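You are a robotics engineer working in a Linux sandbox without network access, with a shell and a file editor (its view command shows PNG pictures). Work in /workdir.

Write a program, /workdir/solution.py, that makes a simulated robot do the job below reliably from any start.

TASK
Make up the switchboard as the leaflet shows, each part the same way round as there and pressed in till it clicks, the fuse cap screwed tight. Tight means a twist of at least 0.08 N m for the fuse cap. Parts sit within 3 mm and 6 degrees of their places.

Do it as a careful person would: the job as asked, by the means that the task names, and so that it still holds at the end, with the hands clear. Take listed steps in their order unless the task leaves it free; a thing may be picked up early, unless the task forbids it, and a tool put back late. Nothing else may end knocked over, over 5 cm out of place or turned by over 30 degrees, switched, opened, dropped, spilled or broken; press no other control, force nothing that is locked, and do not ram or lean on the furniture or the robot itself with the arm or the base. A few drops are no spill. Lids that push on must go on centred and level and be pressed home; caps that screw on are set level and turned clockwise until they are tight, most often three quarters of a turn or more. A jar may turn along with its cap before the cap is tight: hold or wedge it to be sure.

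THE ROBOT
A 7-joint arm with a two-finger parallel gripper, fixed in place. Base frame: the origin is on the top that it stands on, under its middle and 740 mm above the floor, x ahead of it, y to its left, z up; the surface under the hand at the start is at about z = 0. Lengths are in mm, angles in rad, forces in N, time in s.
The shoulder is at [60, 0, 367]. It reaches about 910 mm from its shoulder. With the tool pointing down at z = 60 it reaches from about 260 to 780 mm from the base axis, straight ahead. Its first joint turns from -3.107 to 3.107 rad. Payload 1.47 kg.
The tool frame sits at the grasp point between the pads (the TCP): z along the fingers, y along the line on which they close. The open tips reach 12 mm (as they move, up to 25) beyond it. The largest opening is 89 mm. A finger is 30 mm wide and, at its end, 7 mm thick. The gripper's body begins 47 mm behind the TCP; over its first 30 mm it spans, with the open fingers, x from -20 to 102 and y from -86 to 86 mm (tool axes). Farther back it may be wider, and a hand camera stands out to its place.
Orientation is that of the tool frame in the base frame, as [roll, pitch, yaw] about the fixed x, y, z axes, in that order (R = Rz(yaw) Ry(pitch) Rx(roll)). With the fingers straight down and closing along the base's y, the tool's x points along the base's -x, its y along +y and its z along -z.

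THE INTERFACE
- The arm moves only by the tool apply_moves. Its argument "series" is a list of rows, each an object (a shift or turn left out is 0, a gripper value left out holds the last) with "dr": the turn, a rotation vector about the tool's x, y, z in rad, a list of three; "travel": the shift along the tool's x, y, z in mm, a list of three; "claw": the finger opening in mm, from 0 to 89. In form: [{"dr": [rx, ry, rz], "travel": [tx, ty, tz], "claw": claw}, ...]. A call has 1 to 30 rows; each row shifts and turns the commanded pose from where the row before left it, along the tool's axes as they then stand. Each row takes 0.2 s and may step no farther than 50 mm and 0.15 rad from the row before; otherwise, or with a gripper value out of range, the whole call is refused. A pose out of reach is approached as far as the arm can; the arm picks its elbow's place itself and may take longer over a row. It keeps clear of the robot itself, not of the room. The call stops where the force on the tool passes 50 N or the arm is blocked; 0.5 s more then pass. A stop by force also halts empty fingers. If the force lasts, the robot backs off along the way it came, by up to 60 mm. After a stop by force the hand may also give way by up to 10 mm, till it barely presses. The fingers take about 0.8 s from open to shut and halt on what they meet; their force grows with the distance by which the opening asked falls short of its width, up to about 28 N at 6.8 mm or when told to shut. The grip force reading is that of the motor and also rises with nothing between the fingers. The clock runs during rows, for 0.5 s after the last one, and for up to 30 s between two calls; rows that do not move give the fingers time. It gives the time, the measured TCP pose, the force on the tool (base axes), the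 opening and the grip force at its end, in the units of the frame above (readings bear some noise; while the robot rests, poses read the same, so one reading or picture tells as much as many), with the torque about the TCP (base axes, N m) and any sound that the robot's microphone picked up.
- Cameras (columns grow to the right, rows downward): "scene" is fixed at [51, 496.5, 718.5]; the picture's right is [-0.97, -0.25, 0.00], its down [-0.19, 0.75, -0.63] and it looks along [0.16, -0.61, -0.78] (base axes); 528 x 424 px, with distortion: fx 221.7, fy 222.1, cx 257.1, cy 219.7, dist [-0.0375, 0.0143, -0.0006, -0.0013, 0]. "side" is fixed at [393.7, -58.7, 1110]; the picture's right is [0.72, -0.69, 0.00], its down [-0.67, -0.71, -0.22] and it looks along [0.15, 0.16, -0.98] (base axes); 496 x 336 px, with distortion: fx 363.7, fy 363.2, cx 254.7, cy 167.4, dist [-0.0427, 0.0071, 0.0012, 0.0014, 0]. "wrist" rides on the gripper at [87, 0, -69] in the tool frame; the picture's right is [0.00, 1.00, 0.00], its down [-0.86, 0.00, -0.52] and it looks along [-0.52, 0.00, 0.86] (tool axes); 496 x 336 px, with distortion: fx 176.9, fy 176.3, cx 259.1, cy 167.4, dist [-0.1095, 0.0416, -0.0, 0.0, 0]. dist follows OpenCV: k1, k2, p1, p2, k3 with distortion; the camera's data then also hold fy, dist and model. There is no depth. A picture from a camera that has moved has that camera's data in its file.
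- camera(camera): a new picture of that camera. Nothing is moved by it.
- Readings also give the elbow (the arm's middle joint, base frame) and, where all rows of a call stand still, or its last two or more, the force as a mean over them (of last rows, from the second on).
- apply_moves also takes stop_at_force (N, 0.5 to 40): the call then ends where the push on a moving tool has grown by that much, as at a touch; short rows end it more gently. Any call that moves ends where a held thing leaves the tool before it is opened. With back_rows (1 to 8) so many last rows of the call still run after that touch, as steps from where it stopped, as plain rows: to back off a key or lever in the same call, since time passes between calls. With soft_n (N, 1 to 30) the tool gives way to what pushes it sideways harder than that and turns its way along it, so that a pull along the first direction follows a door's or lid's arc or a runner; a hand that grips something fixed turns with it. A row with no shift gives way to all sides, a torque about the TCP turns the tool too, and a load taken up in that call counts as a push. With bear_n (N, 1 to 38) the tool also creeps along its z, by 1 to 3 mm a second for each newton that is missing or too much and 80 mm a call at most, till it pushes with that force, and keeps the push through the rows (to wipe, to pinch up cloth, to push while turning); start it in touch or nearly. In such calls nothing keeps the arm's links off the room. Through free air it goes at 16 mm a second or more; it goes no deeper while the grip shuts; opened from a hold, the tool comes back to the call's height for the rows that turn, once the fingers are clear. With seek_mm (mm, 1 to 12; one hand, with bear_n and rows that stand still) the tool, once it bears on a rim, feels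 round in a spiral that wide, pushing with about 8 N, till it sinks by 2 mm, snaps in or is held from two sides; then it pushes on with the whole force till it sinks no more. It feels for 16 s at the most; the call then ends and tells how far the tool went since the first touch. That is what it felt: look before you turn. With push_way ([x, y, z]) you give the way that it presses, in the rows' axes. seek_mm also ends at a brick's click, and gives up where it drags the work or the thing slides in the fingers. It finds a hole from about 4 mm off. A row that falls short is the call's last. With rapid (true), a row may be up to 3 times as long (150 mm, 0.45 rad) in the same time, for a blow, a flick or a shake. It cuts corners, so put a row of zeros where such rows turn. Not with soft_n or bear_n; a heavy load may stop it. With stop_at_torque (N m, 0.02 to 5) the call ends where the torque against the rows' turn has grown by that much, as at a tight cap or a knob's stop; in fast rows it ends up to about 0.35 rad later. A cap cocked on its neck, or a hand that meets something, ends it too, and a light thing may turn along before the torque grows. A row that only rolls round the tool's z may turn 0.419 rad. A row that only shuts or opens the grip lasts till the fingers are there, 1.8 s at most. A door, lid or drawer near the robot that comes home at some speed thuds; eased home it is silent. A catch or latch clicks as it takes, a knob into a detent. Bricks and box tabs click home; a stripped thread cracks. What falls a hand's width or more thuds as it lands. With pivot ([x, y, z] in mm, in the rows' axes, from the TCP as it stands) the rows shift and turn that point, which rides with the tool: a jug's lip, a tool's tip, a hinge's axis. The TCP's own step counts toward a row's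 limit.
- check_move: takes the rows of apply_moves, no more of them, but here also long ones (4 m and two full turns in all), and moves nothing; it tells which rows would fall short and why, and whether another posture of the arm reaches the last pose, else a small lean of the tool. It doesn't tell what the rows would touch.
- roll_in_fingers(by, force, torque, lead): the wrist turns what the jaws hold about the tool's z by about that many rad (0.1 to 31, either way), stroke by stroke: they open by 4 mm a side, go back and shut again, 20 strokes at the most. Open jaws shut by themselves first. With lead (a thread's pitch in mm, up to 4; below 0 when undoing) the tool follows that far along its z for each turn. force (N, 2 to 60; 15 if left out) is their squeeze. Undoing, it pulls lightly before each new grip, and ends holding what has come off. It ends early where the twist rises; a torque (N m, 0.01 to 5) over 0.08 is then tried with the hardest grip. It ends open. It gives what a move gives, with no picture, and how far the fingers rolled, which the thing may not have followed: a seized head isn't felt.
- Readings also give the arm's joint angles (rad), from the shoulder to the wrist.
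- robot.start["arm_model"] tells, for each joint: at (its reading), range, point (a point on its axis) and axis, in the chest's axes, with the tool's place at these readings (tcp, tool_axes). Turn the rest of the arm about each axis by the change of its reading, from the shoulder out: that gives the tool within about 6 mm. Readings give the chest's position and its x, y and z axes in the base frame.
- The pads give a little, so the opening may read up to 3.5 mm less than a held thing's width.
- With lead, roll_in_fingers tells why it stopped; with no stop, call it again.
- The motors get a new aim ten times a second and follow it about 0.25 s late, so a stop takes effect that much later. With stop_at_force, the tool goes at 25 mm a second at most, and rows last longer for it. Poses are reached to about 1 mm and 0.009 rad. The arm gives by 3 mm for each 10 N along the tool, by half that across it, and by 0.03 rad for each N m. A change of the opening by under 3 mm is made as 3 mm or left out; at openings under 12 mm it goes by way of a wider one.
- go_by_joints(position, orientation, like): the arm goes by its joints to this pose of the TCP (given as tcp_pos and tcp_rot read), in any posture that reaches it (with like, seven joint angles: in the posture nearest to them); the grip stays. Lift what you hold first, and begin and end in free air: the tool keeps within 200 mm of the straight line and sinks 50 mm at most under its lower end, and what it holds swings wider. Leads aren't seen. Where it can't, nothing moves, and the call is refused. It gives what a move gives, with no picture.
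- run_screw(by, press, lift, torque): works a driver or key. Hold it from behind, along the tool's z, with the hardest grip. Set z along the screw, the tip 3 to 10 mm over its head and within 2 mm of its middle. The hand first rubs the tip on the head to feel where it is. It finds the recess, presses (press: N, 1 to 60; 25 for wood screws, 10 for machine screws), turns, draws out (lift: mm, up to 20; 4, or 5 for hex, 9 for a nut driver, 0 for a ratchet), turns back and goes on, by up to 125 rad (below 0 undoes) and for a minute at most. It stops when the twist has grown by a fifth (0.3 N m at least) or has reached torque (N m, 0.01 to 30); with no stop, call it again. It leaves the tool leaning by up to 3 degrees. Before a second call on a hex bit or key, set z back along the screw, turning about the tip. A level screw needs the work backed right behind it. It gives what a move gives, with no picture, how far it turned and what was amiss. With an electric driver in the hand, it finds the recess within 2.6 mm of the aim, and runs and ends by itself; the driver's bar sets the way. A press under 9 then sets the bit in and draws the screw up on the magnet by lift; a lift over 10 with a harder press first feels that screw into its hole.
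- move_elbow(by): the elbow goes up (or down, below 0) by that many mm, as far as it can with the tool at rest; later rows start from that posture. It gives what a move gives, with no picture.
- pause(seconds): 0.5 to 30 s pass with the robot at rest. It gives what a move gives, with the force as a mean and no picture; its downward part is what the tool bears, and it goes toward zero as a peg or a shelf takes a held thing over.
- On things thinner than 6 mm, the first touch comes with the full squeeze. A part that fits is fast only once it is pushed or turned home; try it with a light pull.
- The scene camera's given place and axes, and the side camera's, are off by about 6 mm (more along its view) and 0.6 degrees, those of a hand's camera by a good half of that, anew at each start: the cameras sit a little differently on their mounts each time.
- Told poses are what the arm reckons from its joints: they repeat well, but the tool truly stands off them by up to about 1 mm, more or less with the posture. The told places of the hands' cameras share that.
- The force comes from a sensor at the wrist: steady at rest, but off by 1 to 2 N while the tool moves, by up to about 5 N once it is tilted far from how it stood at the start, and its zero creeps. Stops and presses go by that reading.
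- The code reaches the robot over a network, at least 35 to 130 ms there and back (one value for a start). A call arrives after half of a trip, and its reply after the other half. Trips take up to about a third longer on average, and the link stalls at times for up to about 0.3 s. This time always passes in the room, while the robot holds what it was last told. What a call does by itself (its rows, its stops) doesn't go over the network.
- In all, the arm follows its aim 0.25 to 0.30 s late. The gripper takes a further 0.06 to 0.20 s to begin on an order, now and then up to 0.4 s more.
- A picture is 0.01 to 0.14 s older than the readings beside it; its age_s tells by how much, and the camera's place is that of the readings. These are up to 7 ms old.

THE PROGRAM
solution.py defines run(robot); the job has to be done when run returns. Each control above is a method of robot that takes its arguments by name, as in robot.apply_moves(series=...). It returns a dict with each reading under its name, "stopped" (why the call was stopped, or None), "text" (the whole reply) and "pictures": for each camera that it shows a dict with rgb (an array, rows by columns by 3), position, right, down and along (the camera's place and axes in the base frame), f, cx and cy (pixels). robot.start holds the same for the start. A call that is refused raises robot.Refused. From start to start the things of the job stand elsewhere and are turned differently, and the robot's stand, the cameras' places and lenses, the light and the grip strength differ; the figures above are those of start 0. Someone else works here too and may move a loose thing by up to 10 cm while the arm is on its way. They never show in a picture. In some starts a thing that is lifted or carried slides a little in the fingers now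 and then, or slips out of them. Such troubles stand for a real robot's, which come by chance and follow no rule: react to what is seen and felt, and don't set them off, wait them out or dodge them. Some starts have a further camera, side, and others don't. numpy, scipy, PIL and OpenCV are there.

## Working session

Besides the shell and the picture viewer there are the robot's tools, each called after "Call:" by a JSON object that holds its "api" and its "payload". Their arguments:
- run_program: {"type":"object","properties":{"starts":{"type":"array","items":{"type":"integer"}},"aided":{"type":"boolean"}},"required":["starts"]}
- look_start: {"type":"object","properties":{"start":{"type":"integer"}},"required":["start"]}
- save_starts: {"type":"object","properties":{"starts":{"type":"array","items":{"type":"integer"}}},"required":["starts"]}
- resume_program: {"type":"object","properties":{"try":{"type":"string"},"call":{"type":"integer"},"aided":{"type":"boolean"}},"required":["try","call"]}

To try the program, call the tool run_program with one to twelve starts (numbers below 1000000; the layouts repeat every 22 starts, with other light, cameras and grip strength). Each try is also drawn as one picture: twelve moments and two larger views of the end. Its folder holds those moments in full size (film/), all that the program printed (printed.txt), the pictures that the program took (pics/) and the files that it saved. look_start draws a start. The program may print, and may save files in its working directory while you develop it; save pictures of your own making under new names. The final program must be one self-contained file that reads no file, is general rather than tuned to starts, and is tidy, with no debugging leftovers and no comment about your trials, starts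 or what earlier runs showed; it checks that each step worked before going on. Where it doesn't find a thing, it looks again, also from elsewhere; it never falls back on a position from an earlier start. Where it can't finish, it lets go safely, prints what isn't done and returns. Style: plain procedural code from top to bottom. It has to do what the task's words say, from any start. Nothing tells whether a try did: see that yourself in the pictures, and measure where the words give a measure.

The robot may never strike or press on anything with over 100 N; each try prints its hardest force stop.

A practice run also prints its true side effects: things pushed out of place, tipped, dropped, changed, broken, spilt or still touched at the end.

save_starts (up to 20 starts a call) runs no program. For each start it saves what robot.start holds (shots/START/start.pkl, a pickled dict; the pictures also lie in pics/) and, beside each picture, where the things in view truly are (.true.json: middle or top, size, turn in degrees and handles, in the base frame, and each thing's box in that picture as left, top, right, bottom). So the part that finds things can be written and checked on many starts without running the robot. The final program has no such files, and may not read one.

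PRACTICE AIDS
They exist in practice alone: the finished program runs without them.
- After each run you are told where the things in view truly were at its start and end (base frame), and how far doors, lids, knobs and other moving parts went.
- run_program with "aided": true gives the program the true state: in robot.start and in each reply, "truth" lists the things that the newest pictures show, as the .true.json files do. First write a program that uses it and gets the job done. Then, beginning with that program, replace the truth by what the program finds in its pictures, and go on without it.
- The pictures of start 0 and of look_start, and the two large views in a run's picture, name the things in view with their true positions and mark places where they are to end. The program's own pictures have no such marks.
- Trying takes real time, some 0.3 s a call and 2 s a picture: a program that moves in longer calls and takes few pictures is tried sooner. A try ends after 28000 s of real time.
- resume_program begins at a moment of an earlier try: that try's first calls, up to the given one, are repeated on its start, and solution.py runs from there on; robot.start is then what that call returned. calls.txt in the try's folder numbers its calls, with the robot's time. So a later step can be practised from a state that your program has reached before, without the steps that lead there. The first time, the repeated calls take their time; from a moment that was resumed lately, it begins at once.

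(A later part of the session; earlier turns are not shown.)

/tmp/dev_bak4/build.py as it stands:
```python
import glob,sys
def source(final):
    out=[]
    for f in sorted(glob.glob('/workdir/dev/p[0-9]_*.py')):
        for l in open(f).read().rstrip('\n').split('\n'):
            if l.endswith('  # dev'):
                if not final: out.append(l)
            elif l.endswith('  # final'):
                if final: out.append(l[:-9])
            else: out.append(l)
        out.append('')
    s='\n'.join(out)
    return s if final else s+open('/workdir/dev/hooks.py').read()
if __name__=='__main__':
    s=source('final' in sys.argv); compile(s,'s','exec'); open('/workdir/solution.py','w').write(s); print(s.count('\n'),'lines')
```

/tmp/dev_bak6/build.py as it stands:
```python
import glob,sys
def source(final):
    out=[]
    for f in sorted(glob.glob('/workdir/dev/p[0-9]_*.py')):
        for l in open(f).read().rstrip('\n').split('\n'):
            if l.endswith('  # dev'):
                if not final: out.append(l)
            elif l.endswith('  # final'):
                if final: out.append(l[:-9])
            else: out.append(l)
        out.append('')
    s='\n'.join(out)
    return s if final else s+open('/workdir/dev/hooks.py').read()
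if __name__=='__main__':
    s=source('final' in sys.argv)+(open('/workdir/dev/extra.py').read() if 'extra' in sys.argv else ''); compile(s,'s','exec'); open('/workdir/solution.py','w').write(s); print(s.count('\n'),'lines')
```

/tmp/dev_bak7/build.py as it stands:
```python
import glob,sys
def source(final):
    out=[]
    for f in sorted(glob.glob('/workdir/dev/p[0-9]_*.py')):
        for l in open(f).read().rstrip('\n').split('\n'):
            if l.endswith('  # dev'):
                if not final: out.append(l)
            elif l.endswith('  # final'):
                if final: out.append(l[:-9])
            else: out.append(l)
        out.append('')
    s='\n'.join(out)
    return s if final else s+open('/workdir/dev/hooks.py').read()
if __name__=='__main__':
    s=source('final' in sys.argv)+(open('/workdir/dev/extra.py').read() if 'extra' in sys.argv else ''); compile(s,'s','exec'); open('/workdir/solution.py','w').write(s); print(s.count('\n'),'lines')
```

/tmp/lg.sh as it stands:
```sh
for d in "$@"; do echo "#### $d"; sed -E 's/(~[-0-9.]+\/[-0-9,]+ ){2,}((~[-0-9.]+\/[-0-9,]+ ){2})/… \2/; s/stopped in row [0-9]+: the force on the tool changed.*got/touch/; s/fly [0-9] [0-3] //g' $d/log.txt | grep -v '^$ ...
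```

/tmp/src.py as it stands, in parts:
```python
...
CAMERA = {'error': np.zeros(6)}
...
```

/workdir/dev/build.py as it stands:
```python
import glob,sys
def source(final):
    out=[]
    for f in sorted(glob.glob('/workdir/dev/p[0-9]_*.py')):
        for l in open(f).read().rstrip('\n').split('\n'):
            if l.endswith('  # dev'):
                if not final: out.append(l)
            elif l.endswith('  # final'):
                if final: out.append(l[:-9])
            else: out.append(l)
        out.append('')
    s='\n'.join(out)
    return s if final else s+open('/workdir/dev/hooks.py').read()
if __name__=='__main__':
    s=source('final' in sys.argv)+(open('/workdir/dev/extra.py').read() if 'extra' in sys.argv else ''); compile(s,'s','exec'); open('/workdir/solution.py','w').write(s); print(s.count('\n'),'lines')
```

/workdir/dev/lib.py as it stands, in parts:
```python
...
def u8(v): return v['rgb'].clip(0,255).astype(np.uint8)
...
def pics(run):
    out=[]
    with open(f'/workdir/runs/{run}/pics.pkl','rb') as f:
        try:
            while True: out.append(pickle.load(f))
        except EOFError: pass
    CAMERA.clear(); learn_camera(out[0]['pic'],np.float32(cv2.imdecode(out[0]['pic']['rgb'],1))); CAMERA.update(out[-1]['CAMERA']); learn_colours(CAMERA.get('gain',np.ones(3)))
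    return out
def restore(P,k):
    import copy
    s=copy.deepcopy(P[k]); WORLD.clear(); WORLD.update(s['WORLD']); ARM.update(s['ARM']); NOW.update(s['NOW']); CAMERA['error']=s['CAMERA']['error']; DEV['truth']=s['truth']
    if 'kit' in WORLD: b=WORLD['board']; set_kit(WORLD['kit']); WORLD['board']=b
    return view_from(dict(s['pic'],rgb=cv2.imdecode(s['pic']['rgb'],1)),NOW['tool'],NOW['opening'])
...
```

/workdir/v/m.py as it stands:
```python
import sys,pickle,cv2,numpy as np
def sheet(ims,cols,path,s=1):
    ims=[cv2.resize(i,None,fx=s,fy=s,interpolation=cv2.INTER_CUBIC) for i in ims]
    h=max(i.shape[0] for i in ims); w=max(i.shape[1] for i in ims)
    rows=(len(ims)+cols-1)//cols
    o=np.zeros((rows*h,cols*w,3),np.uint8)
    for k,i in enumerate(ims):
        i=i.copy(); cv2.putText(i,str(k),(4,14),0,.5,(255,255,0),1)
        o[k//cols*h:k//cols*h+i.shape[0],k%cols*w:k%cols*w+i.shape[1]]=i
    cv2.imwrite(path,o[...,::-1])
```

View /workdir/v/a.png

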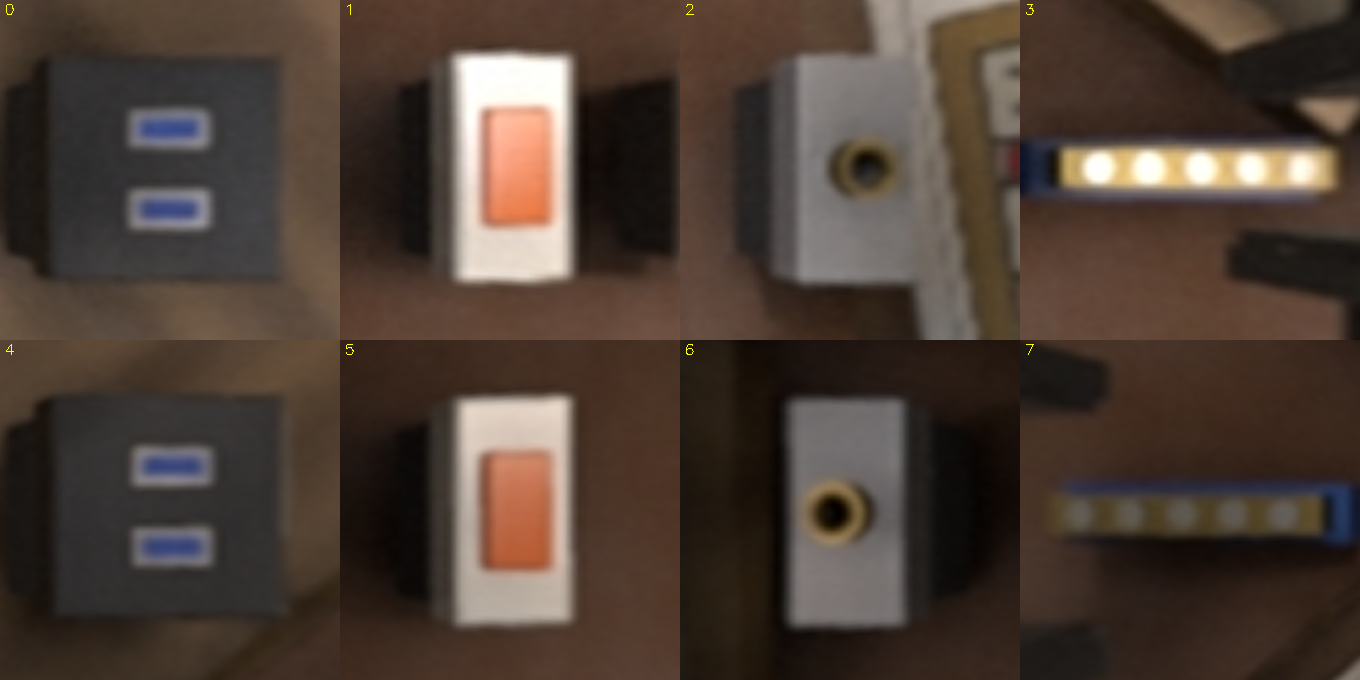

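View /workdir/v/b.png

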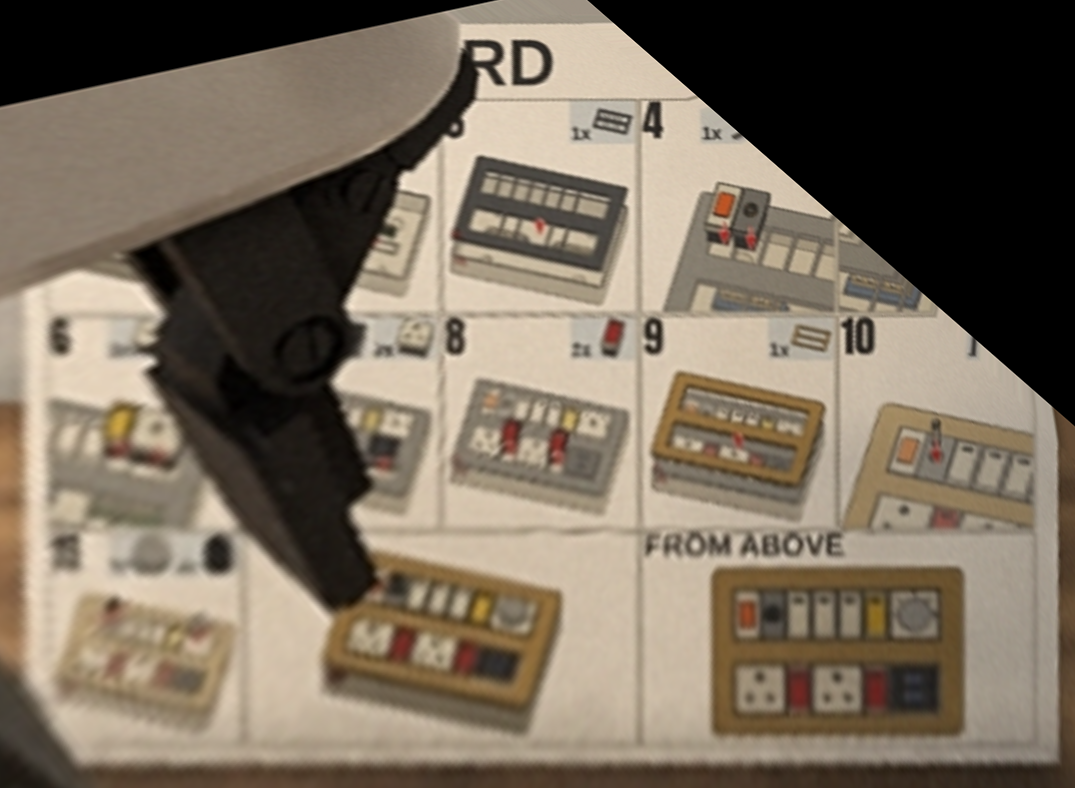

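```bash
cd /workdir; python3 dev/build.py
```

```text
1874 lines
```

Call:
{"api": "run_program", "payload": {"starts": [66,67,68,69,70,71,72,73,74,75,76,77], "aided": true}}

```text
start 66: the program ran to its end; ended at 1008 s after 753 calls; force stops 0; side effects: none; picture: runs/030_start66/film.png
truly, at the start (base frame, mm): cartridge fuse middle [490.0, 364.0, 28.0], turned 0.0 degrees; neutral bar middle [583.0, 331.0, 21.0], turned 57.0 degrees; earth bar middle [399.0, 385.0, 21.0], turned -2.0 degrees; grey grid middle [235.0, 341.0, 26.0], turned 0.0 degrees; indicator lamp middle [219.0, 219.0, 29.0], turned 0.0 degrees; fuse holder middle [655.0, 219.0, 30.0], turned 0.0 degrees; light switch middle [431.0, 337.0, 30.0], turned -54.0 degrees; light switch middle [166.0, 219.0, 30.0], turned 0.0 degrees; light switch middle [708.0, 219.0, 30.0], turned 0.0 degrees; bell push middle [761.0, 219.0, 30.0], turned 0.0 degrees; fan regulator middle [243.0, 141.0, 32.0], turned 0.0 degrees; socket module middle [320.0, 141.0, 28.0], turned 0.0 degrees; socket module middle [733.0, 49.0, 16.0], turned -84.0 degrees; charger module middle [451.0, 43.0, 16.0], turned -43.0 degrees; power switch middle [272.0, 219.0, 30.0], turned 0.0 degrees; power switch middle [856.0, 223.0, 30.0], turned -109.0 degrees
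truly, at the end (base frame, mm): neutral bar middle [440.0, 214.0, 25.0], turned 0.0 degrees; earth bar middle [540.0, 214.0, 25.0], turned 0.0 degrees; grey grid middle [490.0, 214.0, 59.0], turned 0.0 degrees; indicator lamp middle [408.0, 248.0, 60.0], turned 0.0 degrees; fuse holder middle [432.0, 248.0, 61.0], turned 0.0 degrees; light switch middle [502.0, 248.0, 61.0], turned 0.0 degrees; light switch middle [479.0, 248.0, 62.0], turned 0.0 degrees; light switch middle [455.0, 248.0, 62.0], turned 0.0 degrees; bell push middle [526.0, 248.0, 61.0], turned 0.0 degrees; fan regulator middle [561.0, 247.0, 63.0], turned 0.0 degrees; socket module middle [420.0, 180.0, 59.0], turned 0.0 degrees; socket module middle [490.0, 180.0, 59.0], turned 0.0 degrees; charger module middle [561.0, 179.0, 59.0], turned 0.0 degrees; power switch middle [455.0, 180.0, 62.0], turned 0.0 degrees; power switch middle [526.0, 180.0, 62.0], turned 0.0 degrees; gold face plate middle [490.0, 214.0, 69.0], turned 0.0 degrees
fitted 19

start 67: the program ran to its end; ended at 1055 s after 736 calls; force stops 0; side effects: none; picture: runs/030_start67/film.png
truly, at the start (base frame, mm): neutral bar middle [561.0, 60.0, 21.0], turned 94.0 degrees; earth bar middle [665.0, -70.0, 21.0], turned -78.0 degrees; grey grid middle [407.0, 146.0, 26.0], turned -45.0 degrees; indicator lamp middle [310.0, 71.0, 29.0], turned -45.0 degrees; fuse holder middle [618.0, -238.0, 30.0], turned -45.0 degrees; light switch middle [385.0, -4.0, 30.0], turned -45.0 degrees; light switch middle [256.0, 213.0, 18.0], turned -53.0 degrees; light switch middle [655.0, -275.0, 30.0], turned -45.0 degrees; bell push middle [693.0, -313.0, 30.0], turned -45.0 degrees; fan regulator middle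 [272.0, -1.0, 32.0], turned -45.0 degrees; socket module middle [326.0, -56.0, 28.0], turned -45.0 degrees; socket module middle [640.0, -402.0, 28.0], turned 141.0 degrees; charger module middle [517.0, -329.0, 24.0], turned -83.0 degrees; power switch middle [347.0, 33.0, 30.0], turned -45.0 degrees; power switch middle [749.0, -383.0, 30.0], turned 177.0 degrees; gold face plate middle [768.0, -215.0, 28.0], turned -45.0 degrees
truly, at the end (base frame, mm): neutral bar middle [463.0, -90.0, 25.0], turned -45.0 degrees; earth bar middle [533.0, -160.0, 25.0], turned -45.0 degrees; grey grid middle [498.0, -125.0, 59.0], turned -45.0 degrees; indicator lamp middle [464.0, -43.0, 61.0], turned -45.0 degrees; fuse holder middle [481.0, -60.0, 61.0], turned -45.0 degrees; light switch middle [514.0, -92.0, 61.0], turned -45.0 degrees; light switch middle [531.0, -109.0, 61.0], turned -45.0 degrees; light switch middle [497.0, -76.0, 61.0], turned -44.0 degrees; bell push middle [547.0, -126.0, 62.0], turned -45.0 degrees; fan regulator middle [572.0, -151.0, 63.0], turned -45.0 degrees; socket module middle [424.0, -99.0, 59.0], turned -45.0 degrees; socket module middle [474.0, -149.0, 59.0], turned -45.0 degrees; charger module middle [524.0, -199.0, 59.0], turned -45.0 degrees; power switch middle [449.0, -124.0, 62.0], turned -45.0 degrees; power switch middle [499.0, -174.0, 61.0], turned -45.0 degrees; gold face plate middle [498.0, -125.0, 69.0], turned -45.0 degrees
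fitted 19

start 68: the program ran to its end; ended at 1058 s after 663 calls; force stops 4, the hardest at 52 N; side effects: sb switch is still touched; picture: runs/030_start68/film.png
truly, at the start (base frame, mm): neutral bar middle [573.0, 47.0, 21.0], turned 18.0 degrees; earth bar middle [639.0, -109.0, 21.0], turned -84.0 degrees; grey grid middle [407.0, 146.0, 26.0], turned -45.0 degrees; indicator lamp middle [310.0, 71.0, 29.0], turned -45.0 degrees; fuse holder middle [618.0, -238.0, 30.0], turned -45.0 degrees; light switch middle [385.0, -4.0, 30.0], turned -45.0 degrees; light switch middle [232.0, 160.0, 30.0], turned -1.0 degrees; light switch middle [655.0, -275.0, 30.0], turned -45.0 degrees; bell push middle [693.0, -313.0, 30.0], turned -45.0 degrees; fan regulator middle [390.0, -223.0, 20.0], turned 69.0 degrees; socket module middle [326.0, -56.0, 28.0], turned -45.0 degrees; socket module middle [607.0, -476.0, 16.0], turned 51.0 degrees; charger module middle [459.0, -312.0, 16.0], turned -163.0 degrees; power switch middle [550.0, -17.0, 30.0], turned 27.0 degrees; power switch middle [756.0, -398.0, 30.0], turned 22.0 degrees; gold face plate middle [768.0, -215.0, 28.0], turned -45.0 degrees
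truly, at the end (base frame, mm): cartridge fuse middle [605.0, -18.0, 28.0], turned -45.0 degrees; neutral bar middle [463.0, -89.0, 25.0], turned 135.0 degrees; earth bar middle [534.0, -159.0, 25.0], turned -45.0 degrees; grey grid middle [498.0, -124.0, 59.0], turned -45.0 degrees; indicator lamp middle [464.0, -42.0, 61.0], turned -45.0 degrees; fuse holder middle [481.0, -58.0, 62.0], turned -45.0 degrees; light switch middle [514.0, -91.0, 61.0], turned -44.0 degrees; light switch middle [760.0, -277.0, 227.0], turned 27.0 degrees; light switch middle [497.0, -75.0, 62.0], turned -45.0 degrees; bell push middle [694.0, -313.0, 30.0], turned -45.0 degrees; fan regulator middle [390.0, -223.0, 20.0], turned 69.0 degrees; socket module middle [327.0, -56.0, 28.0], turned -45.0 degrees; socket module middle [607.0, -476.0, 16.0], turned 51.0 degrees; charger module middle [459.0, -312.0, 16.0], turned -163.0 degrees; power switch middle [551.0, -17.0, 30.0], turned 27.0 degrees; power switch middle [757.0, -398.0, 30.0], turned 22.0 degrees
Stopped: the light switch was not found. Not fitted: light switch, bell push, fan regulator, socket, socket, charger, power switch, power switch, face plate, fuse, knob, fuse cap.
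fitted 7

start 69: the program ran to its end; ended at 1168 s after 845 calls; force stops 0; side effects: none; picture: runs/030_start69/film.png
truly, at the start (base frame, mm): neutral bar middle [393.0, -289.0, 21.0], turned 83.0 degrees; earth bar middle [412.0, -431.0, 21.0], turned -91.0 degrees; grey grid middle [391.0, -85.0, 26.0], turned -90.0 degrees; indicator lamp middle [282.0, -51.0, 29.0], turned 28.0 degrees; fuse holder middle [269.0, -505.0, 30.0], turned -90.0 degrees; light switch middle [269.0, -175.0, 30.0], turned -90.0 degrees; light switch middle [278.0, 12.0, 30.0], turned 26.0 degrees; light switch middle [269.0, -558.0, 30.0], turned -90.0 degrees; bell push middle [261.0, -648.0, 30.0], turned -31.0 degrees; fan regulator middle [191.0, -93.0, 32.0], turned -90.0 degrees; socket module middle [191.0, -170.0, 28.0], turned -90.0 degrees; socket module middle [101.0, -626.0, 16.0], turned -143.0 degrees; charger module middle [150.0, -386.0, 28.0], turned -99.0 degrees; power switch middle [269.0, -122.0, 30.0], turned -90.0 degrees; power switch middle [257.0, -738.0, 18.0], turned 90.0 degrees; gold face plate middle [391.0, -595.0, 28.0], turned -90.0 degrees
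truly, at the end (base frame, mm): neutral bar middle [265.0, -290.0, 25.0], turned 90.0 degrees; earth bar middle [264.0, -390.0, 25.0], turned -90.0 degrees; grey grid middle [265.0, -340.0, 59.0], turned -90.0 degrees; indicator lamp middle [299.0, -258.0, 60.0], turned -90.0 degrees; fuse holder middle [299.0, -282.0, 61.0], turned -90.0 degrees; light switch middle [298.0, -329.0, 61.0], turned -90.0 degrees; light switch middle [299.0, -352.0, 61.0], turned -90.0 degrees; light switch middle [299.0, -305.0, 62.0], turned -90.0 degrees; bell push middle [299.0, -376.0, 61.0], turned -90.0 degrees; fan regulator middle [298.0, -411.0, 63.0], turned -90.0 degrees; socket module middle [231.0, -340.0, 59.0], turned -90.0 degrees; socket module middle [231.0, -270.0, 59.0], turned -90.0 degrees; charger module middle [230.0, -411.0, 59.0], turned -90.0 degrees; power switch middle [231.0, -305.0, 62.0], turned -90.0 degrees; power switch middle [231.0, -375.0, 61.0], turned -90.0 degrees; gold face plate middle [265.0, -340.0, 69.0], turned -90.0 degrees
fitted 19

start 70: the program ran to its end; ended at 1215 s after 889 calls; force stops 0; side effects: none; picture: runs/030_start70/film.png
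truly, at the start (base frame, mm): neutral bar middle [566.0, 19.0, 21.0], turned 162.0 degrees; earth bar middle [639.0, -82.0, 21.0], turned -45.0 degrees; grey grid middle [407.0, 146.0, 26.0], turned -45.0 degrees; indicator lamp middle [310.0, 71.0, 29.0], turned -45.0 degrees; fuse holder middle [665.0, -40.0, 30.0], turned -103.0 degrees; light switch middle [385.0, -4.0, 30.0], turned -45.0 degrees; light switch middle [272.0, 108.0, 30.0], turned -45.0 degrees; light switch middle [641.0, -256.0, 30.0], turned 19.0 degrees; bell push middle [693.0, -313.0, 30.0], turned -45.0 degrees; fan regulator middle [272.0, -1.0, 32.0], turned -45.0 degrees; socket module middle [326.0, -56.0, 28.0], turned -45.0 degrees; socket module middle [536.0, -387.0, 16.0], turned 58.0 degrees; charger module middle [566.0, -296.0, 28.0], turned -45.0 degrees; power switch middle [347.0, 33.0, 30.0], turned -45.0 degrees; power switch middle [731.0, -366.0, 30.0], turned 43.0 degrees; gold face plate middle [768.0, -215.0, 28.0], turned -45.0 degrees
truly, at the end (base frame, mm): neutral bar middle [463.0, -89.0, 25.0], turned 135.0 degrees; earth bar middle [533.0, -160.0, 25.0], turned -45.0 degrees; grey grid middle [498.0, -124.0, 59.0], turned -45.0 degrees; indicator lamp middle [464.0, -42.0, 60.0], turned -45.0 degrees; fuse holder middle [481.0, -59.0, 61.0], turned -45.0 degrees; light switch middle [514.0, -92.0, 61.0], turned -45.0 degrees; light switch middle [531.0, -108.0, 61.0], turned -45.0 degrees; light switch middle [497.0, -75.0, 62.0], turned -45.0 degrees; bell push middle [547.0, -125.0, 62.0], turned -45.0 degrees; fan regulator middle [572.0, -150.0, 63.0], turned -45.0 degrees; socket module middle [424.0, -98.0, 59.0], turned -45.0 degrees; socket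 module middle [474.0, -148.0, 59.0], turned -45.0 degrees; charger module middle [524.0, -198.0, 59.0], turned -45.0 degrees; power switch middle [449.0, -123.0, 61.0], turned -45.0 degrees; power switch middle [499.0, -173.0, 61.0], turned -45.0 degrees; gold face plate middle [498.0, -124.0, 69.0], turned -45.0 degrees
fitted 19

start 71: the program ran to its end; ended at 1064 s after 768 calls; force stops 0; side effects: none; picture: runs/030_start71/film.png
truly, at the start (base frame, mm): neutral bar middle [689.0, -63.0, 21.0], turned -63.0 degrees; earth bar middle [639.0, -82.0, 21.0], turned -45.0 degrees; grey grid middle [407.0, 146.0, 26.0], turned -45.0 degrees; indicator lamp middle [310.0, 71.0, 29.0], turned -45.0 degrees; fuse holder middle [525.0, 23.0, 30.0], turned 130.0 degrees; light switch middle [385.0, -4.0, 30.0], turned -45.0 degrees; light switch middle [228.0, 184.0, 25.0], turned -138.0 degrees; light switch middle [635.0, -272.0, 30.0], turned -6.0 degrees; bell push middle [693.0, -313.0, 30.0], turned -45.0 degrees; fan regulator middle [363.0, -186.0, 26.0], turned -144.0 degrees; socket module middle [326.0, -56.0, 28.0], turned -45.0 degrees; socket module middle [604.0, -354.0, 28.0], turned -126.0 degrees; charger module middle [441.0, -280.0, 16.0], turned 113.0 degrees; power switch middle [347.0, 33.0, 30.0], turned -45.0 degrees; power switch middle [769.0, -376.0, 30.0], turned -154.0 degrees; gold face plate middle [768.0, -215.0, 28.0], turned -45.0 degrees
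truly, at the end (base frame, mm): neutral bar middle [463.0, -89.0, 25.0], turned -45.0 degrees; earth bar middle [533.0, -160.0, 25.0], turned -46.0 degrees; grey grid middle [498.0, -124.0, 59.0], turned -45.0 degrees; indicator lamp middle [465.0, -42.0, 60.0], turned -45.0 degrees; fuse holder middle [481.0, -59.0, 61.0], turned 135.0 degrees; light switch middle [514.0, -92.0, 61.0], turned -45.0 degrees; light switch middle [530.0, -109.0, 62.0], turned -45.0 degrees; light switch middle [498.0, -75.0, 61.0], turned -45.0 degrees; bell push middle [547.0, -125.0, 62.0], turned -45.0 degrees; fan regulator middle [572.0, -151.0, 63.0], turned -45.0 degrees; socket module middle [424.0, -98.0, 59.0], turned -45.0 degrees; socket module middle [474.0, -148.0, 59.0], turned -45.0 degrees; charger module middle [523.0, -198.0, 59.0], turned 135.0 degrees; power switch middle [449.0, -123.0, 62.0], turned -45.0 degrees; power switch middle [499.0, -173.0, 62.0], turned -45.0 degrees; gold face plate middle [498.0, -124.0, 69.0], turned -45.0 degrees
fitted 19

start 72: the program ran to its end; ended at 1066 s after 732 calls; force stops 0; side effects: none; picture: runs/030_start72/film.png
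truly, at the start (base frame, mm): neutral bar middle [547.0, -13.0, 21.0], turned 170.0 degrees; earth bar middle [646.0, -93.0, 21.0], turned 147.0 degrees; grey grid middle [407.0, 146.0, 26.0], turned -45.0 degrees; indicator lamp middle [310.0, 71.0, 29.0], turned -45.0 degrees; fuse holder middle [674.0, -30.0, 30.0], turned 35.0 degrees; light switch middle [385.0, -4.0, 30.0], turned -45.0 degrees; light switch middle [272.0, 108.0, 30.0], turned -45.0 degrees; light switch middle [655.0, -275.0, 30.0], turned -45.0 degrees; bell push middle [693.0, -313.0, 30.0], turned -45.0 degrees; fan regulator middle [382.0, -236.0, 20.0], turned 156.0 degrees; socket module middle [311.0, -25.0, 28.0], turned 129.0 degrees; socket module middle [547.0, -414.0, 16.0], turned 111.0 degrees; charger module middle [505.0, -331.0, 22.0], turned 6.0 degrees; power switch middle [347.0, 33.0, 30.0], turned -45.0 degrees; power switch middle [730.0, -350.0, 30.0], turned -45.0 degrees; gold face plate middle [768.0, -215.0, 28.0], turned -45.0 degrees
truly, at the end (base frame, mm): neutral bar middle [463.0, -89.0, 25.0], turned 135.0 degrees; earth bar middle [533.0, -160.0, 25.0], turned 135.0 degrees; grey grid middle [498.0, -125.0, 59.0], turned -45.0 degrees; indicator lamp middle [464.0, -42.0, 61.0], turned -45.0 degrees; fuse holder middle [480.0, -59.0, 61.0], turned 135.0 degrees; light switch middle [514.0, -92.0, 61.0], turned -45.0 degrees; light switch middle [531.0, -108.0, 61.0], turned -45.0 degrees; light switch middle [497.0, -75.0, 61.0], turned -45.0 degrees; bell push middle [547.0, -125.0, 61.0], turned -45.0 degrees; fan regulator middle [572.0, -150.0, 63.0], turned -45.0 degrees; socket module middle [474.0, -149.0, 59.0], turned -45.0 degrees; socket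 module middle [424.0, -99.0, 59.0], turned -45.0 degrees; charger module middle [524.0, -198.0, 59.0], turned -45.0 degrees; power switch middle [449.0, -123.0, 62.0], turned -45.0 degrees; power switch middle [499.0, -173.0, 61.0], turned -45.0 degrees; gold face plate middle [498.0, -125.0, 69.0], turned -45.0 degrees
fitted 19

start 73: the program ran to its end; ended at 1124 s after 781 calls; force stops 0; side effects: none; picture: runs/030_start73/film.png
truly, at the start (base frame, mm): neutral bar middle [698.0, -52.0, 21.0], turned 140.0 degrees; earth bar middle [556.0, 42.0, 21.0], turned 141.0 degrees; grey grid middle [407.0, 146.0, 26.0], turned -45.0 degrees; indicator lamp middle [310.0, 71.0, 29.0], turned -45.0 degrees; fuse holder middle [607.0, -252.0, 30.0], turned 55.0 degrees; light switch middle [385.0, -4.0, 30.0], turned -45.0 degrees; light switch middle [272.0, 108.0, 30.0], turned -45.0 degrees; light switch middle [655.0, -275.0, 30.0], turned -45.0 degrees; bell push middle [693.0, -313.0, 30.0], turned -45.0 degrees; fan regulator middle [272.0, -1.0, 32.0], turned -45.0 degrees; socket module middle [354.0, -206.0, 16.0], turned 41.0 degrees; socket module middle [621.0, -351.0, 28.0], turned -45.0 degrees; charger module middle [402.0, -271.0, 16.0], turned -117.0 degrees; power switch middle [347.0, 33.0, 30.0], turned -45.0 degrees; power switch middle [759.0, -378.0, 30.0], turned -14.0 degrees; gold face plate middle [768.0, -215.0, 28.0], turned -45.0 degrees
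truly, at the end (base frame, mm): neutral bar middle [463.0, -89.0, 25.0], turned 135.0 degrees; earth bar middle [533.0, -160.0, 25.0], turned 135.0 degrees; grey grid middle [498.0, -125.0, 59.0], turned -45.0 degrees; indicator lamp middle [464.0, -42.0, 60.0], turned -45.0 degrees; fuse holder middle [481.0, -59.0, 61.0], turned -45.0 degrees; light switch middle [514.0, -92.0, 61.0], turned -45.0 degrees; light switch middle [531.0, -109.0, 61.0], turned -45.0 degrees; light switch middle [498.0, -76.0, 61.0], turned -45.0 degrees; bell push middle [547.0, -126.0, 62.0], turned -45.0 degrees; fan regulator middle [572.0, -151.0, 63.0], turned -45.0 degrees; socket module middle [474.0, -149.0, 59.0], turned -45.0 degrees; socket module middle [424.0, -99.0, 59.0], turned -45.0 degrees; charger module middle [524.0, -199.0, 59.0], turned -45.0 degrees; power switch middle [449.0, -124.0, 61.0], turned -45.0 degrees; power switch middle [499.0, -174.0, 61.0], turned -45.0 degrees; gold face plate middle [498.0, -125.0, 69.0], turned -45.0 degrees
fitted 19

start 74: the program ran to its end; ended at 1227 s after 847 calls; force stops 0; side effects: none; picture: runs/030_start74/film.png
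truly, at the start (base frame, mm): cartridge fuse middle [490.0, 364.0, 28.0], turned 0.0 degrees; neutral bar middle [437.0, 387.0, 21.0], turned 52.0 degrees; earth bar middle [567.0, 322.0, 21.0], turned 2.0 degrees; grey grid middle [235.0, 341.0, 26.0], turned 0.0 degrees; indicator lamp middle [219.0, 219.0, 29.0], turned 0.0 degrees; fuse holder middle [655.0, 219.0, 30.0], turned 0.0 degrees; light switch middle [335.0, 234.0, 30.0], turned 87.0 degrees; light switch middle [166.0, 219.0, 30.0], turned 0.0 degrees; light switch middle [531.0, 367.0, 30.0], turned -128.0 degrees; bell push middle [728.0, 215.0, 30.0], turned 120.0 degrees; fan regulator middle [243.0, 141.0, 32.0], turned 0.0 degrees; socket module middle [332.0, 149.0, 28.0], turned 78.0 degrees; socket module middle [797.0, 74.0, 21.0], turned 165.0 degrees; charger module middle [624.0, 76.0, 16.0], turned 88.0 degrees; power switch middle [272.0, 219.0, 30.0], turned 0.0 degrees; power switch middle [862.0, 240.0, 30.0], turned 91.0 degrees
truly, at the end (base frame, mm): neutral bar middle [441.0, 214.0, 25.0], turned 0.0 degrees; earth bar middle [541.0, 214.0, 25.0], turned 0.0 degrees; grey grid middle [491.0, 214.0, 59.0], turned 0.0 degrees; indicator lamp middle [408.0, 249.0, 60.0], turned 0.0 degrees; fuse holder middle [432.0, 248.0, 61.0], turned 0.0 degrees; light switch middle [502.0, 249.0, 61.0], turned 0.0 degrees; light switch middle [455.0, 249.0, 62.0], turned 0.0 degrees; light switch middle [479.0, 249.0, 61.0], turned 0.0 degrees; bell push middle [526.0, 249.0, 62.0], turned 0.0 degrees; fan regulator middle [561.0, 248.0, 63.0], turned 0.0 degrees; socket module middle [420.0, 180.0, 59.0], turned 0.0 degrees; socket module middle [491.0, 180.0, 59.0], turned 0.0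 degrees; charger module middle [561.0, 180.0, 59.0], turned 0.0 degrees; power switch middle [455.0, 180.0, 61.0], turned 0.0 degrees; power switch middle [526.0, 181.0, 62.0], turned 0.0 degrees; gold face plate middle [491.0, 214.0, 69.0], turned 0.0 degrees
fitted 19

start 75: the program ran to its end; ended at 1359 s after 946 calls; force stops 0; side effects: none; picture: runs/030_start75/film.png
truly, at the start (base frame, mm): neutral bar middle [448.0, 90.0, 21.0], turned -22.0 degrees; earth bar middle [614.0, -22.0, 21.0], turned -130.0 degrees; grey grid middle [337.0, 216.0, 26.0], turned -45.0 degrees; indicator lamp middle [239.0, 141.0, 29.0], turned -45.0 degrees; fuse holder middle [547.0, -167.0, 30.0], turned -45.0 degrees; light switch middle [305.0, 56.0, 30.0], turned 170.0 degrees; light switch middle [202.0, 179.0, 30.0], turned -45.0 degrees; light switch middle [585.0, -204.0, 30.0], turned -45.0 degrees; bell push middle [622.0, -242.0, 30.0], turned -45.0 degrees; fan regulator middle [201.0, 69.0, 32.0], turned -45.0 degrees; socket module middle [255.0, 15.0, 28.0], turned -45.0 degrees; socket module middle [552.0, -370.0, 22.0], turned 56.0 degrees; charger module middle [361.0, -231.0, 16.0], turned -177.0 degrees; power switch middle [276.0, 104.0, 30.0], turned -45.0 degrees; power switch middle [714.0, -343.0, 24.0], turned -102.0 degrees; gold face plate middle [697.0, -144.0, 28.0], turned -45.0 degrees
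truly, at the end (base frame, mm): cartridge fuse middle [533.0, 52.0, 28.0], turned -45.0 degrees; neutral bar middle [393.0, -18.0, 25.0], turned -45.0 degrees; earth bar middle [615.0, -22.0, 21.0], turned -130.0 degrees; grey grid middle [337.0, 216.0, 26.0], turned -45.0 degrees; indicator lamp middle [239.0, 141.0, 29.0], turned -45.0 degrees; fuse holder middle [548.0, -167.0, 30.0], turned -45.0 degrees; light switch middle [305.0, 56.0, 30.0], turned 170.0 degrees; light switch middle [202.0, 179.0, 30.0], turned -45.0 degrees; light switch middle [585.0, -204.0, 30.0], turned -45.0 degrees; bell push middle [623.0, -242.0, 30.0], turned -45.0 degrees; fan regulator middle [201.0, 69.0, 32.0], turned -45.0 degrees; socket module middle [256.0, 15.0, 28.0], turned -45.0 degrees; socket module middle [552.0, -370.0, 22.0], turned 55.0 degrees; charger module middle [361.0, -231.0, 16.0], turned -177.0 degrees; power switch middle [277.0, 104.0, 30.0], turned -45.0 degrees; power switch middle [715.0, -344.0, 24.0], turned -102.0 degrees
Stopped: the earth bar did not go home. Not fitted: earth bar, grid, lamp, fuse holder, light switch, light switch, light switch, bell push, fan regulator, socket, socket, charger, power switch, power switch, face plate, fuse, knob, fuse cap.
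fitted 1

start 76: the program ran to its end; ended at 519 s after 372 calls; force stops 0; side effects: none; picture: runs/030_start76/film.png
truly, at the start (base frame, mm): neutral bar middle [492.0, 55.0, 21.0], turned 146.0 degrees; earth bar middle [581.0, 3.0, 21.0], turned -23.0 degrees; grey grid middle [337.0, 216.0, 26.0], turned -45.0 degrees; indicator lamp middle [239.0, 141.0, 29.0], turned -45.0 degrees; fuse holder middle [547.0, -167.0, 30.0], turned -45.0 degrees; light switch middle [314.0, 66.0, 30.0], turned -45.0 degrees; light switch middle [202.0, 179.0, 30.0], turned -45.0 degrees; light switch middle [600.0, 47.0, 30.0], turned -137.0 degrees; bell push middle [585.0, -225.0, 30.0], turned -153.0 degrees; fan regulator middle [318.0, -136.0, 26.0], turned 142.0 degrees; socket module middle [255.0, 15.0, 28.0], turned -45.0 degrees; socket module middle [653.0, -401.0, 24.0], turned 100.0 degrees; charger module middle [488.0, -211.0, 28.0], turned -116.0 degrees; power switch middle [276.0, 104.0, 30.0], turned -45.0 degrees; power switch middle [663.0, -313.0, 30.0], turned 88.0 degrees; gold face plate middle [697.0, -144.0, 28.0], turned -45.0 degrees
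truly, at the end (base frame, mm): neutral bar middle [391.0, -19.0, 25.0], turned 135.0 degrees; earth bar middle [462.0, -89.0, 25.0], turned -45.0 degrees; grey grid middle [427.0, -54.0, 59.0], turned -45.0 degrees; indicator lamp middle [393.0, 29.0, 61.0], turned -45.0 degrees; fuse holder middle [411.0, 14.0, 75.0], turned -45.0 degrees; light switch middle [314.0, 66.0, 30.0], turned -45.0 degrees; light switch middle [202.0, 179.0, 30.0], turned -45.0 degrees; light switch middle [600.0, 47.0, 30.0], turned -137.0 degrees; bell push middle [586.0, -225.0, 30.0], turned -153.0 degrees; fan regulator middle [318.0, -137.0, 26.0], turned 141.0 degrees; socket module middle [255.0, 15.0, 28.0], turned -45.0 degrees; socket module middle [653.0, -401.0, 24.0], turned 100.0 degrees; charger module middle [488.0, -211.0, 28.0], turned -116.0 degrees; power switch middle [277.0, 104.0, 30.0], turned -45.0 degrees; power switch middle [663.0, -313.0, 30.0], turned 88.0 degrees; gold face plate middle [697.0, -144.0, 28.0], turned -45.0 degrees
Stopped: the fuse holder was not found. Not fitted: fuse holder, light switch, light switch, light switch, bell push, fan regulator, socket, socket, charger, power switch, power switch, face plate, fuse, knob, fuse cap.
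fitted 4

start 77: the program ran to its end; ended at 1239 s after 805 calls; force stops 0; side effects: none; picture: runs/030_start77/film.png
truly, at the start (base frame, mm): neutral bar middle [387.0, -401.0, 21.0], turned -28.0 degrees; earth bar middle [443.0, -407.0, 21.0], turned 74.0 degrees; grey grid middle [391.0, -85.0, 26.0], turned -90.0 degrees; indicator lamp middle [273.0, 93.0, 22.0], turned 170.0 degrees; fuse holder middle [269.0, -505.0, 30.0], turned -90.0 degrees; light switch middle [269.0, -175.0, 30.0], turned -90.0 degrees; light switch middle [269.0, -16.0, 30.0], turned -90.0 degrees; light switch middle [269.0, -558.0, 30.0], turned -90.0 degrees; bell push middle [272.0, -647.0, 30.0], turned -26.0 degrees; fan regulator middle [199.0, -176.0, 32.0], turned 53.0 degrees; socket module middle [101.0, -390.0, 16.0], turned 134.0 degrees; socket module middle [120.0, -547.0, 16.0], turned 73.0 degrees; charger module middle [116.0, -297.0, 16.0], turned -4.0 degrees; power switch middle [269.0, -122.0, 30.0], turned -90.0 degrees; power switch middle [219.0, -773.0, 11.0], turned 32.0 degrees; gold face plate middle [391.0, -595.0, 28.0], turned -90.0 degrees
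truly, at the end (base frame, mm): cartridge fuse middle [414.0, -340.0, 28.0], turned -90.0 degrees; neutral bar middle [395.0, -255.0, 21.0], turned -14.0 degrees; earth bar middle [443.0, -407.0, 21.0], turned 74.0 degrees; grey grid middle [391.0, -85.0, 26.0], turned -90.0 degrees; indicator lamp middle [273.0, 93.0, 22.0], turned 170.0 degrees; fuse holder middle [269.0, -505.0, 30.0], turned -90.0 degrees; light switch middle [269.0, -175.0, 30.0], turned -90.0 degrees; light switch middle [269.0, -16.0, 30.0], turned -90.0 degrees; light switch middle [269.0, -558.0, 30.0], turned -90.0 degrees; bell push middle [272.0, -647.0, 30.0], turned -26.0 degrees; fan regulator middle [199.0, -176.0, 32.0], turned 53.0 degrees; socket module middle [101.0, -390.0, 16.0], turned 134.0 degrees; socket module middle [120.0, -547.0, 16.0], turned 73.0 degrees; charger module middle [116.0, -297.0, 16.0], turned -4.0 degrees; power switch middle [269.0, -122.0, 30.0], turned -90.0 degrees; power switch middle [219.0, -773.0, 11.0], turned 32.0 degrees
Stopped: the neutral bar did not go home. Not fitted: neutral bar, earth bar, grid, lamp, fuse holder, light switch, light switch, light switch, bell push, fan regulator, socket, socket, charger, power switch, power switch, face plate, fuse, knob, fuse cap.
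fitted 0
```

```bash
cd /workdir; f() { W=270 bash /tmp/lg.sh runs/030_start$1 | sed -E 's/(#[0-9]+ )(#[0-9]+ )+/\1…/g' | awk "/^== $2 /,0" | head -$3; echo; }; f 68 7 16; f 75 1 14; f 76 4 16; f 77 0 22
```

```text
== 7 light switch t=853.2 real 2214
hunt light switch
#62 …closer [  18. -116.   13.]
#71 …closer [119.  28.  32.]
#73 …closer [ -24. -120.    9.]
#75 …closer [   7. -175.    7.]
#77 …closer [ -29. -334.    7.]
#88 …closer [ -92. -332.    7.]
#90 …closer [123.  52.  20.]
#92 …closer [  -1. -108.   19.]
#94 …closer [319.  90.  19.]
#102 …closer [370.  73.  30.]
#104 …closer [362. 117.  38.]
#106 …closer [340. 130.  39.]
#108 …
END t=1058 real 2580

== 1 earth bar t=500.7 real 1206
take earth bar fit cost -0.1 lean 0 open 40
#49 inspect earth bar {'earth bar': 1.39}
    moved 11.1 0.5° t0 true earth bar e[ 0.8 -5.9] yaw 180 tilt 0 foot 12
take earth bar fit cost -0.2 lean 0 open 40
#50 inspect earth bar {'fuse cap': 1.44}
missed earth bar
#51 …closer [109. 152.  19.]
#54 …closer [106. 177.  19.]
#56 …closer [128.  31.  24.]
#58 …take earth bar fit cost -0.1 lean 0 open 29
#60 inspect earth bar {}
missed earth bar
#61 …closer [108. 160.  19.]

== 4 fuse holder t=254.0 real 408
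take fuse holder fit cost 0.0 lean 0 open 62
#32 inspect fuse holder {'fuse holder': 1.78, 'light switch': 1.45}
    moved 1.3 0.1° t0 true fuse holder e[-2.  0.] yaw -180 tilt 0 foot 12
grasp True [ 0.  -0.4  0.5] 44.8 of 45.0
#33 grip 0.10 0.55 SLID [-0.3  0.4  4.4] [-0.  1.  0.] board 0.76 [-0.4 -0.7] 0.12 [stop: stopped in row 2: the held thing left the tool; the commanded pose is now the measured one] floor -1.5 probe 25.1 False LOST fuse holder 29.2 [-60.  33.  68.]
missed fuse holder
#34 …rummage share 0.57 like -0.00 marks 0.20 [-90.  33.  43.] t16
closer [143. -33.  19.]
#37 …thumb 15.2 … ~17.7/-6,-0,24 ~17.7/-6,0,28 no click
thumb lift 14.7
thumb 15.9 … ~17.8/-8,-1,36 ~17.8/-8,-0,40 no click
thumb lift 14.8
hunt fuse holder
#39 …closer [132. -35.  21.]
#48 …closer [129.  46.  20.]

== 0 neutral bar t=138.2 real 282
hunt neutral bar
#22 …gone fuse cap
gone light switch
take neutral bar fit cost -0.3 lean 0 open 40
#31 inspect neutral bar {'neutral bar': 1.27, 'earth bar': 1.15}
    moved 2.9 0.2° t0 true neutral bar e[0.5 5.2] yaw 180 tilt 0 foot 12
grasp True [-0.3 -0.2  0.2] 11.9 of 12.0
#32 grip 0.60 0.63  [ 0.7 -0.6 -1.9] [-0.  0. -0.] board 0.00 [0. 0.] 0.00 floor -1.5 probe 4.1 True … ~5.4/-4,5,23 ~5.4/-3,5,25 no click
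floor -1.5 probe 4.2 True … ~5.5/-4,4,21 ~5.4/-3,5,26 no click
floor -1.5 probe 3.8 True … ~5.2/-4,5,24 ~5.2/-3,5,26 no click
floor -1.5 probe 3.7 True … ~5.4/-4,5,23 ~5.3/-3,5,26 no click
floor -1.5 probe 3.9 True … ~5.3/-3,5,24 ~5.2/-3,6,27 no click
#33 grip 0.29 0.35  [ 0.  -0.9 -1.9] [-0. -2. -0.] set down [ 0.1 -0.8 -0.2] touch
#34 inspect neutral bar {}
missed neutral bar
#35 …gone earth bar
closer [ 67. 180.  19.]
#38 …closer [ 93. 172.  19.]
#40 …closer [-76. 141.  19.]
#42 …take neutral bar fit cost -0.3 lean 0 open 40
#44 inspect neutral bar {}
```

```bash
cd /workdir; f() { W=${4:-250} bash /tmp/lg.sh runs/030_start$1 | sed -E 's/(#[0-9]+ )(#[0-9]+ )+/\1…/g' | awk "/^== $2 /,0" | head -$3; echo; }; W=420 bash /tmp/lg.sh runs/030_start68 | sed -E 's/(#[0-9]+ )(#[0-9]+ )+/\1…/g' | awk '/^== 5 /,/^== 7/' | cut -c1-420 | head -30; for s in 75 77; do W=500 bash /tmp/lg.sh runs/030_start$s | sed -E 's/(#[0-9]+ )(#[0-9]+ )+/\1…/g' | head -9 | cut -c1-300; done
```

```text
== 5 light switch t=305.0 real 494
take light switch fit cost -0.0 lean 0 open 62
#37 inspect light switch {'light switch': 1.65, 'bell push': 1.55, 'power switch': 1.57}
    moved 0.3 0.1° t0 true light switch e[-0.8 -0.4] yaw -0 tilt 0 foot 12
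grasp True [0.5 0.2 0. ] 44.8 of 45.0
#38 grip 0.60 0.60  [-1.1  0.2  1.4] [0. 0. 0.] board 0.84 [ 0.3 -0.4] 0.03 floor -1.5 probe 20.1 True seek 13.9 [-0.   0.4] … ~6.7/-4,1,15 ~3.0/-2,1,9 click
#39      true light switch e[-0.7 -1.7] yaw 0 tilt 1 foot 44
== 6 light switch t=344.2 real 618
take light switch fit cost 0.0 lean 0 open 62
#40 inspect light switch {'light switch': 1.65, 'power switch': 1.58, 'bell push': 1.59}
    moved 0.5 0.3° t0 true light switch e[-0.5 -0.9] yaw -1 tilt 0 foot 12
grasp True [0.4 0.1 0.2] 44.8 of 45.0
#41 grip 0.56 0.58  [-1.3 -0.   1.7] [-0.  1. -0.] board 0.78 [0.3 0.3] -0.03 [stop: stopped in row 2: the held thing left the tool; the commanded pose is now the measured one] [stop: stopped in row 2: the force on the tool passed its limit at 52 N (the readings are from after the stop); the c] floor -1.5 probe 29.8 False LOST light switch 0.0 [-10.  30.  73.]
missed light switch
#42 …rummage share 0.64 like -0.02 marks 0.20 [-50.  45.  51.] t54
closer [ -20. -117.   12.]
#45 …closer [ -6. -99.  19.]
#47 …closer [  23. -139.    8.]
#49 …thumb 17.5 … ~19.4/-5,2,23 ~19.4/-5,2,27 no click
thumb lift 16.4
thumb 17.6 … ~19.1/-6,1,33 ~19.1/-7,2,36 no click
thumb lift 16.1
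take light switch fit cost 0.2 lean 0 open 62
#51 inspect light switch {'light switch': 1.73, 'bell push': 1.68, 'power switch': 1.67}
    moved 0.6 0.0° t0 true light switch e[ 0.1 -1.3] yaw 0 tilt 0 foot 12
grasp True [ 0.1  0.6 -0.2] 44.8 of 45.0
#52 grip 0.44 0.50  [-2.6  0.6  0.3] [-2. -1.  0.] board 0.75 [-0.2 -0.6] -0.20 floor -1.5 probe 21.6 True seek 21.6 [ 5.2 -4.2] floor -1.5 probe 21.2 True seek 21.1 [-0.4 -0.1] floor -1.5 probe 22.1 True seek 21.5 [-1.1 -3.6] floor -1.5 probe 21.8 True seek 21.4 [ 0.8 -2.7] floor -1.5 probe 21.8 True seek 21.2 [-3.2  2.3] #53 grip -0.20 0.48  [-7.   0.9  3.4] [-1.  0.  3.] set down [-0.4  0.  -7.3] None
#54 inspect light switch {'light switch': 1.69, 'bell push': 1.62, 'power switch': 1.61}
    moved 1.4 0.1° t0 true light switch e[-0.3 -0.4] yaw -0 tilt 0 foot 12
take light switch fit cost 0.0 lean 0 open 62
#### runs/030_start75
#0 kit match 72.505325
#1 …box share 0.7781818181818182 [ 4.34952993e+02 -5.38528443e+01 -9.16601021e-06] -0.7850873846349755
#4 …grid scatter 0 share 0.39
grid scatter 30 share 0.41
grid scatter 70 share 0.41
face plate scatter 0 share 0.45
face plate scatter 30 share 0.61
closer [-179.  -80.   19.]
#### runs/030_start77
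#0 kit match 86.29652
#1 …box share 0.6512455516014235 [ 2.69306946e+02 -3.34973991e+02  4.35492839e-06] -1.5731135564262906
#4 …grid scatter 0 share 0.60
face plate scatter 0 share 0.53
face plate scatter 30 share 0.75
closer [-160.  -70.   19.]
#12 …closer [ -37. -154.    7.]
#14 …closer [-163.    4.   19.]
```

```bash
cd /workdir; export OMP_NUM_THREADS=1; cat > dev/k13.py <<'E'
from lib import *
ims=[]
for run,ks in (('030_start75',(0,49)),('030_start77',(0,31)),('030_start76',(33,35))):
    P=pics(run); print(run,CAMERA['boost'],CAMERA['black'],CAMERA['cast'].round(2),CAMERA['gain'].round(2))
    for k in ks: v=restore(P,k); ims.append(u8(v))
sheet(ims,3,'v/a.png')
E
python3 dev/k13.py
```

```text
030_start75 1.0 0.0 [0.98 0.99 1.03] [0.94 0.94 0.97]
030_start77 1.0 0.0 [1.   0.99 1.01] [0.91 0.89 0.89]
030_start76 1.0 0.6666660308837891 [1.05 0.97 0.98] [1.02 0.94 0.93]
```

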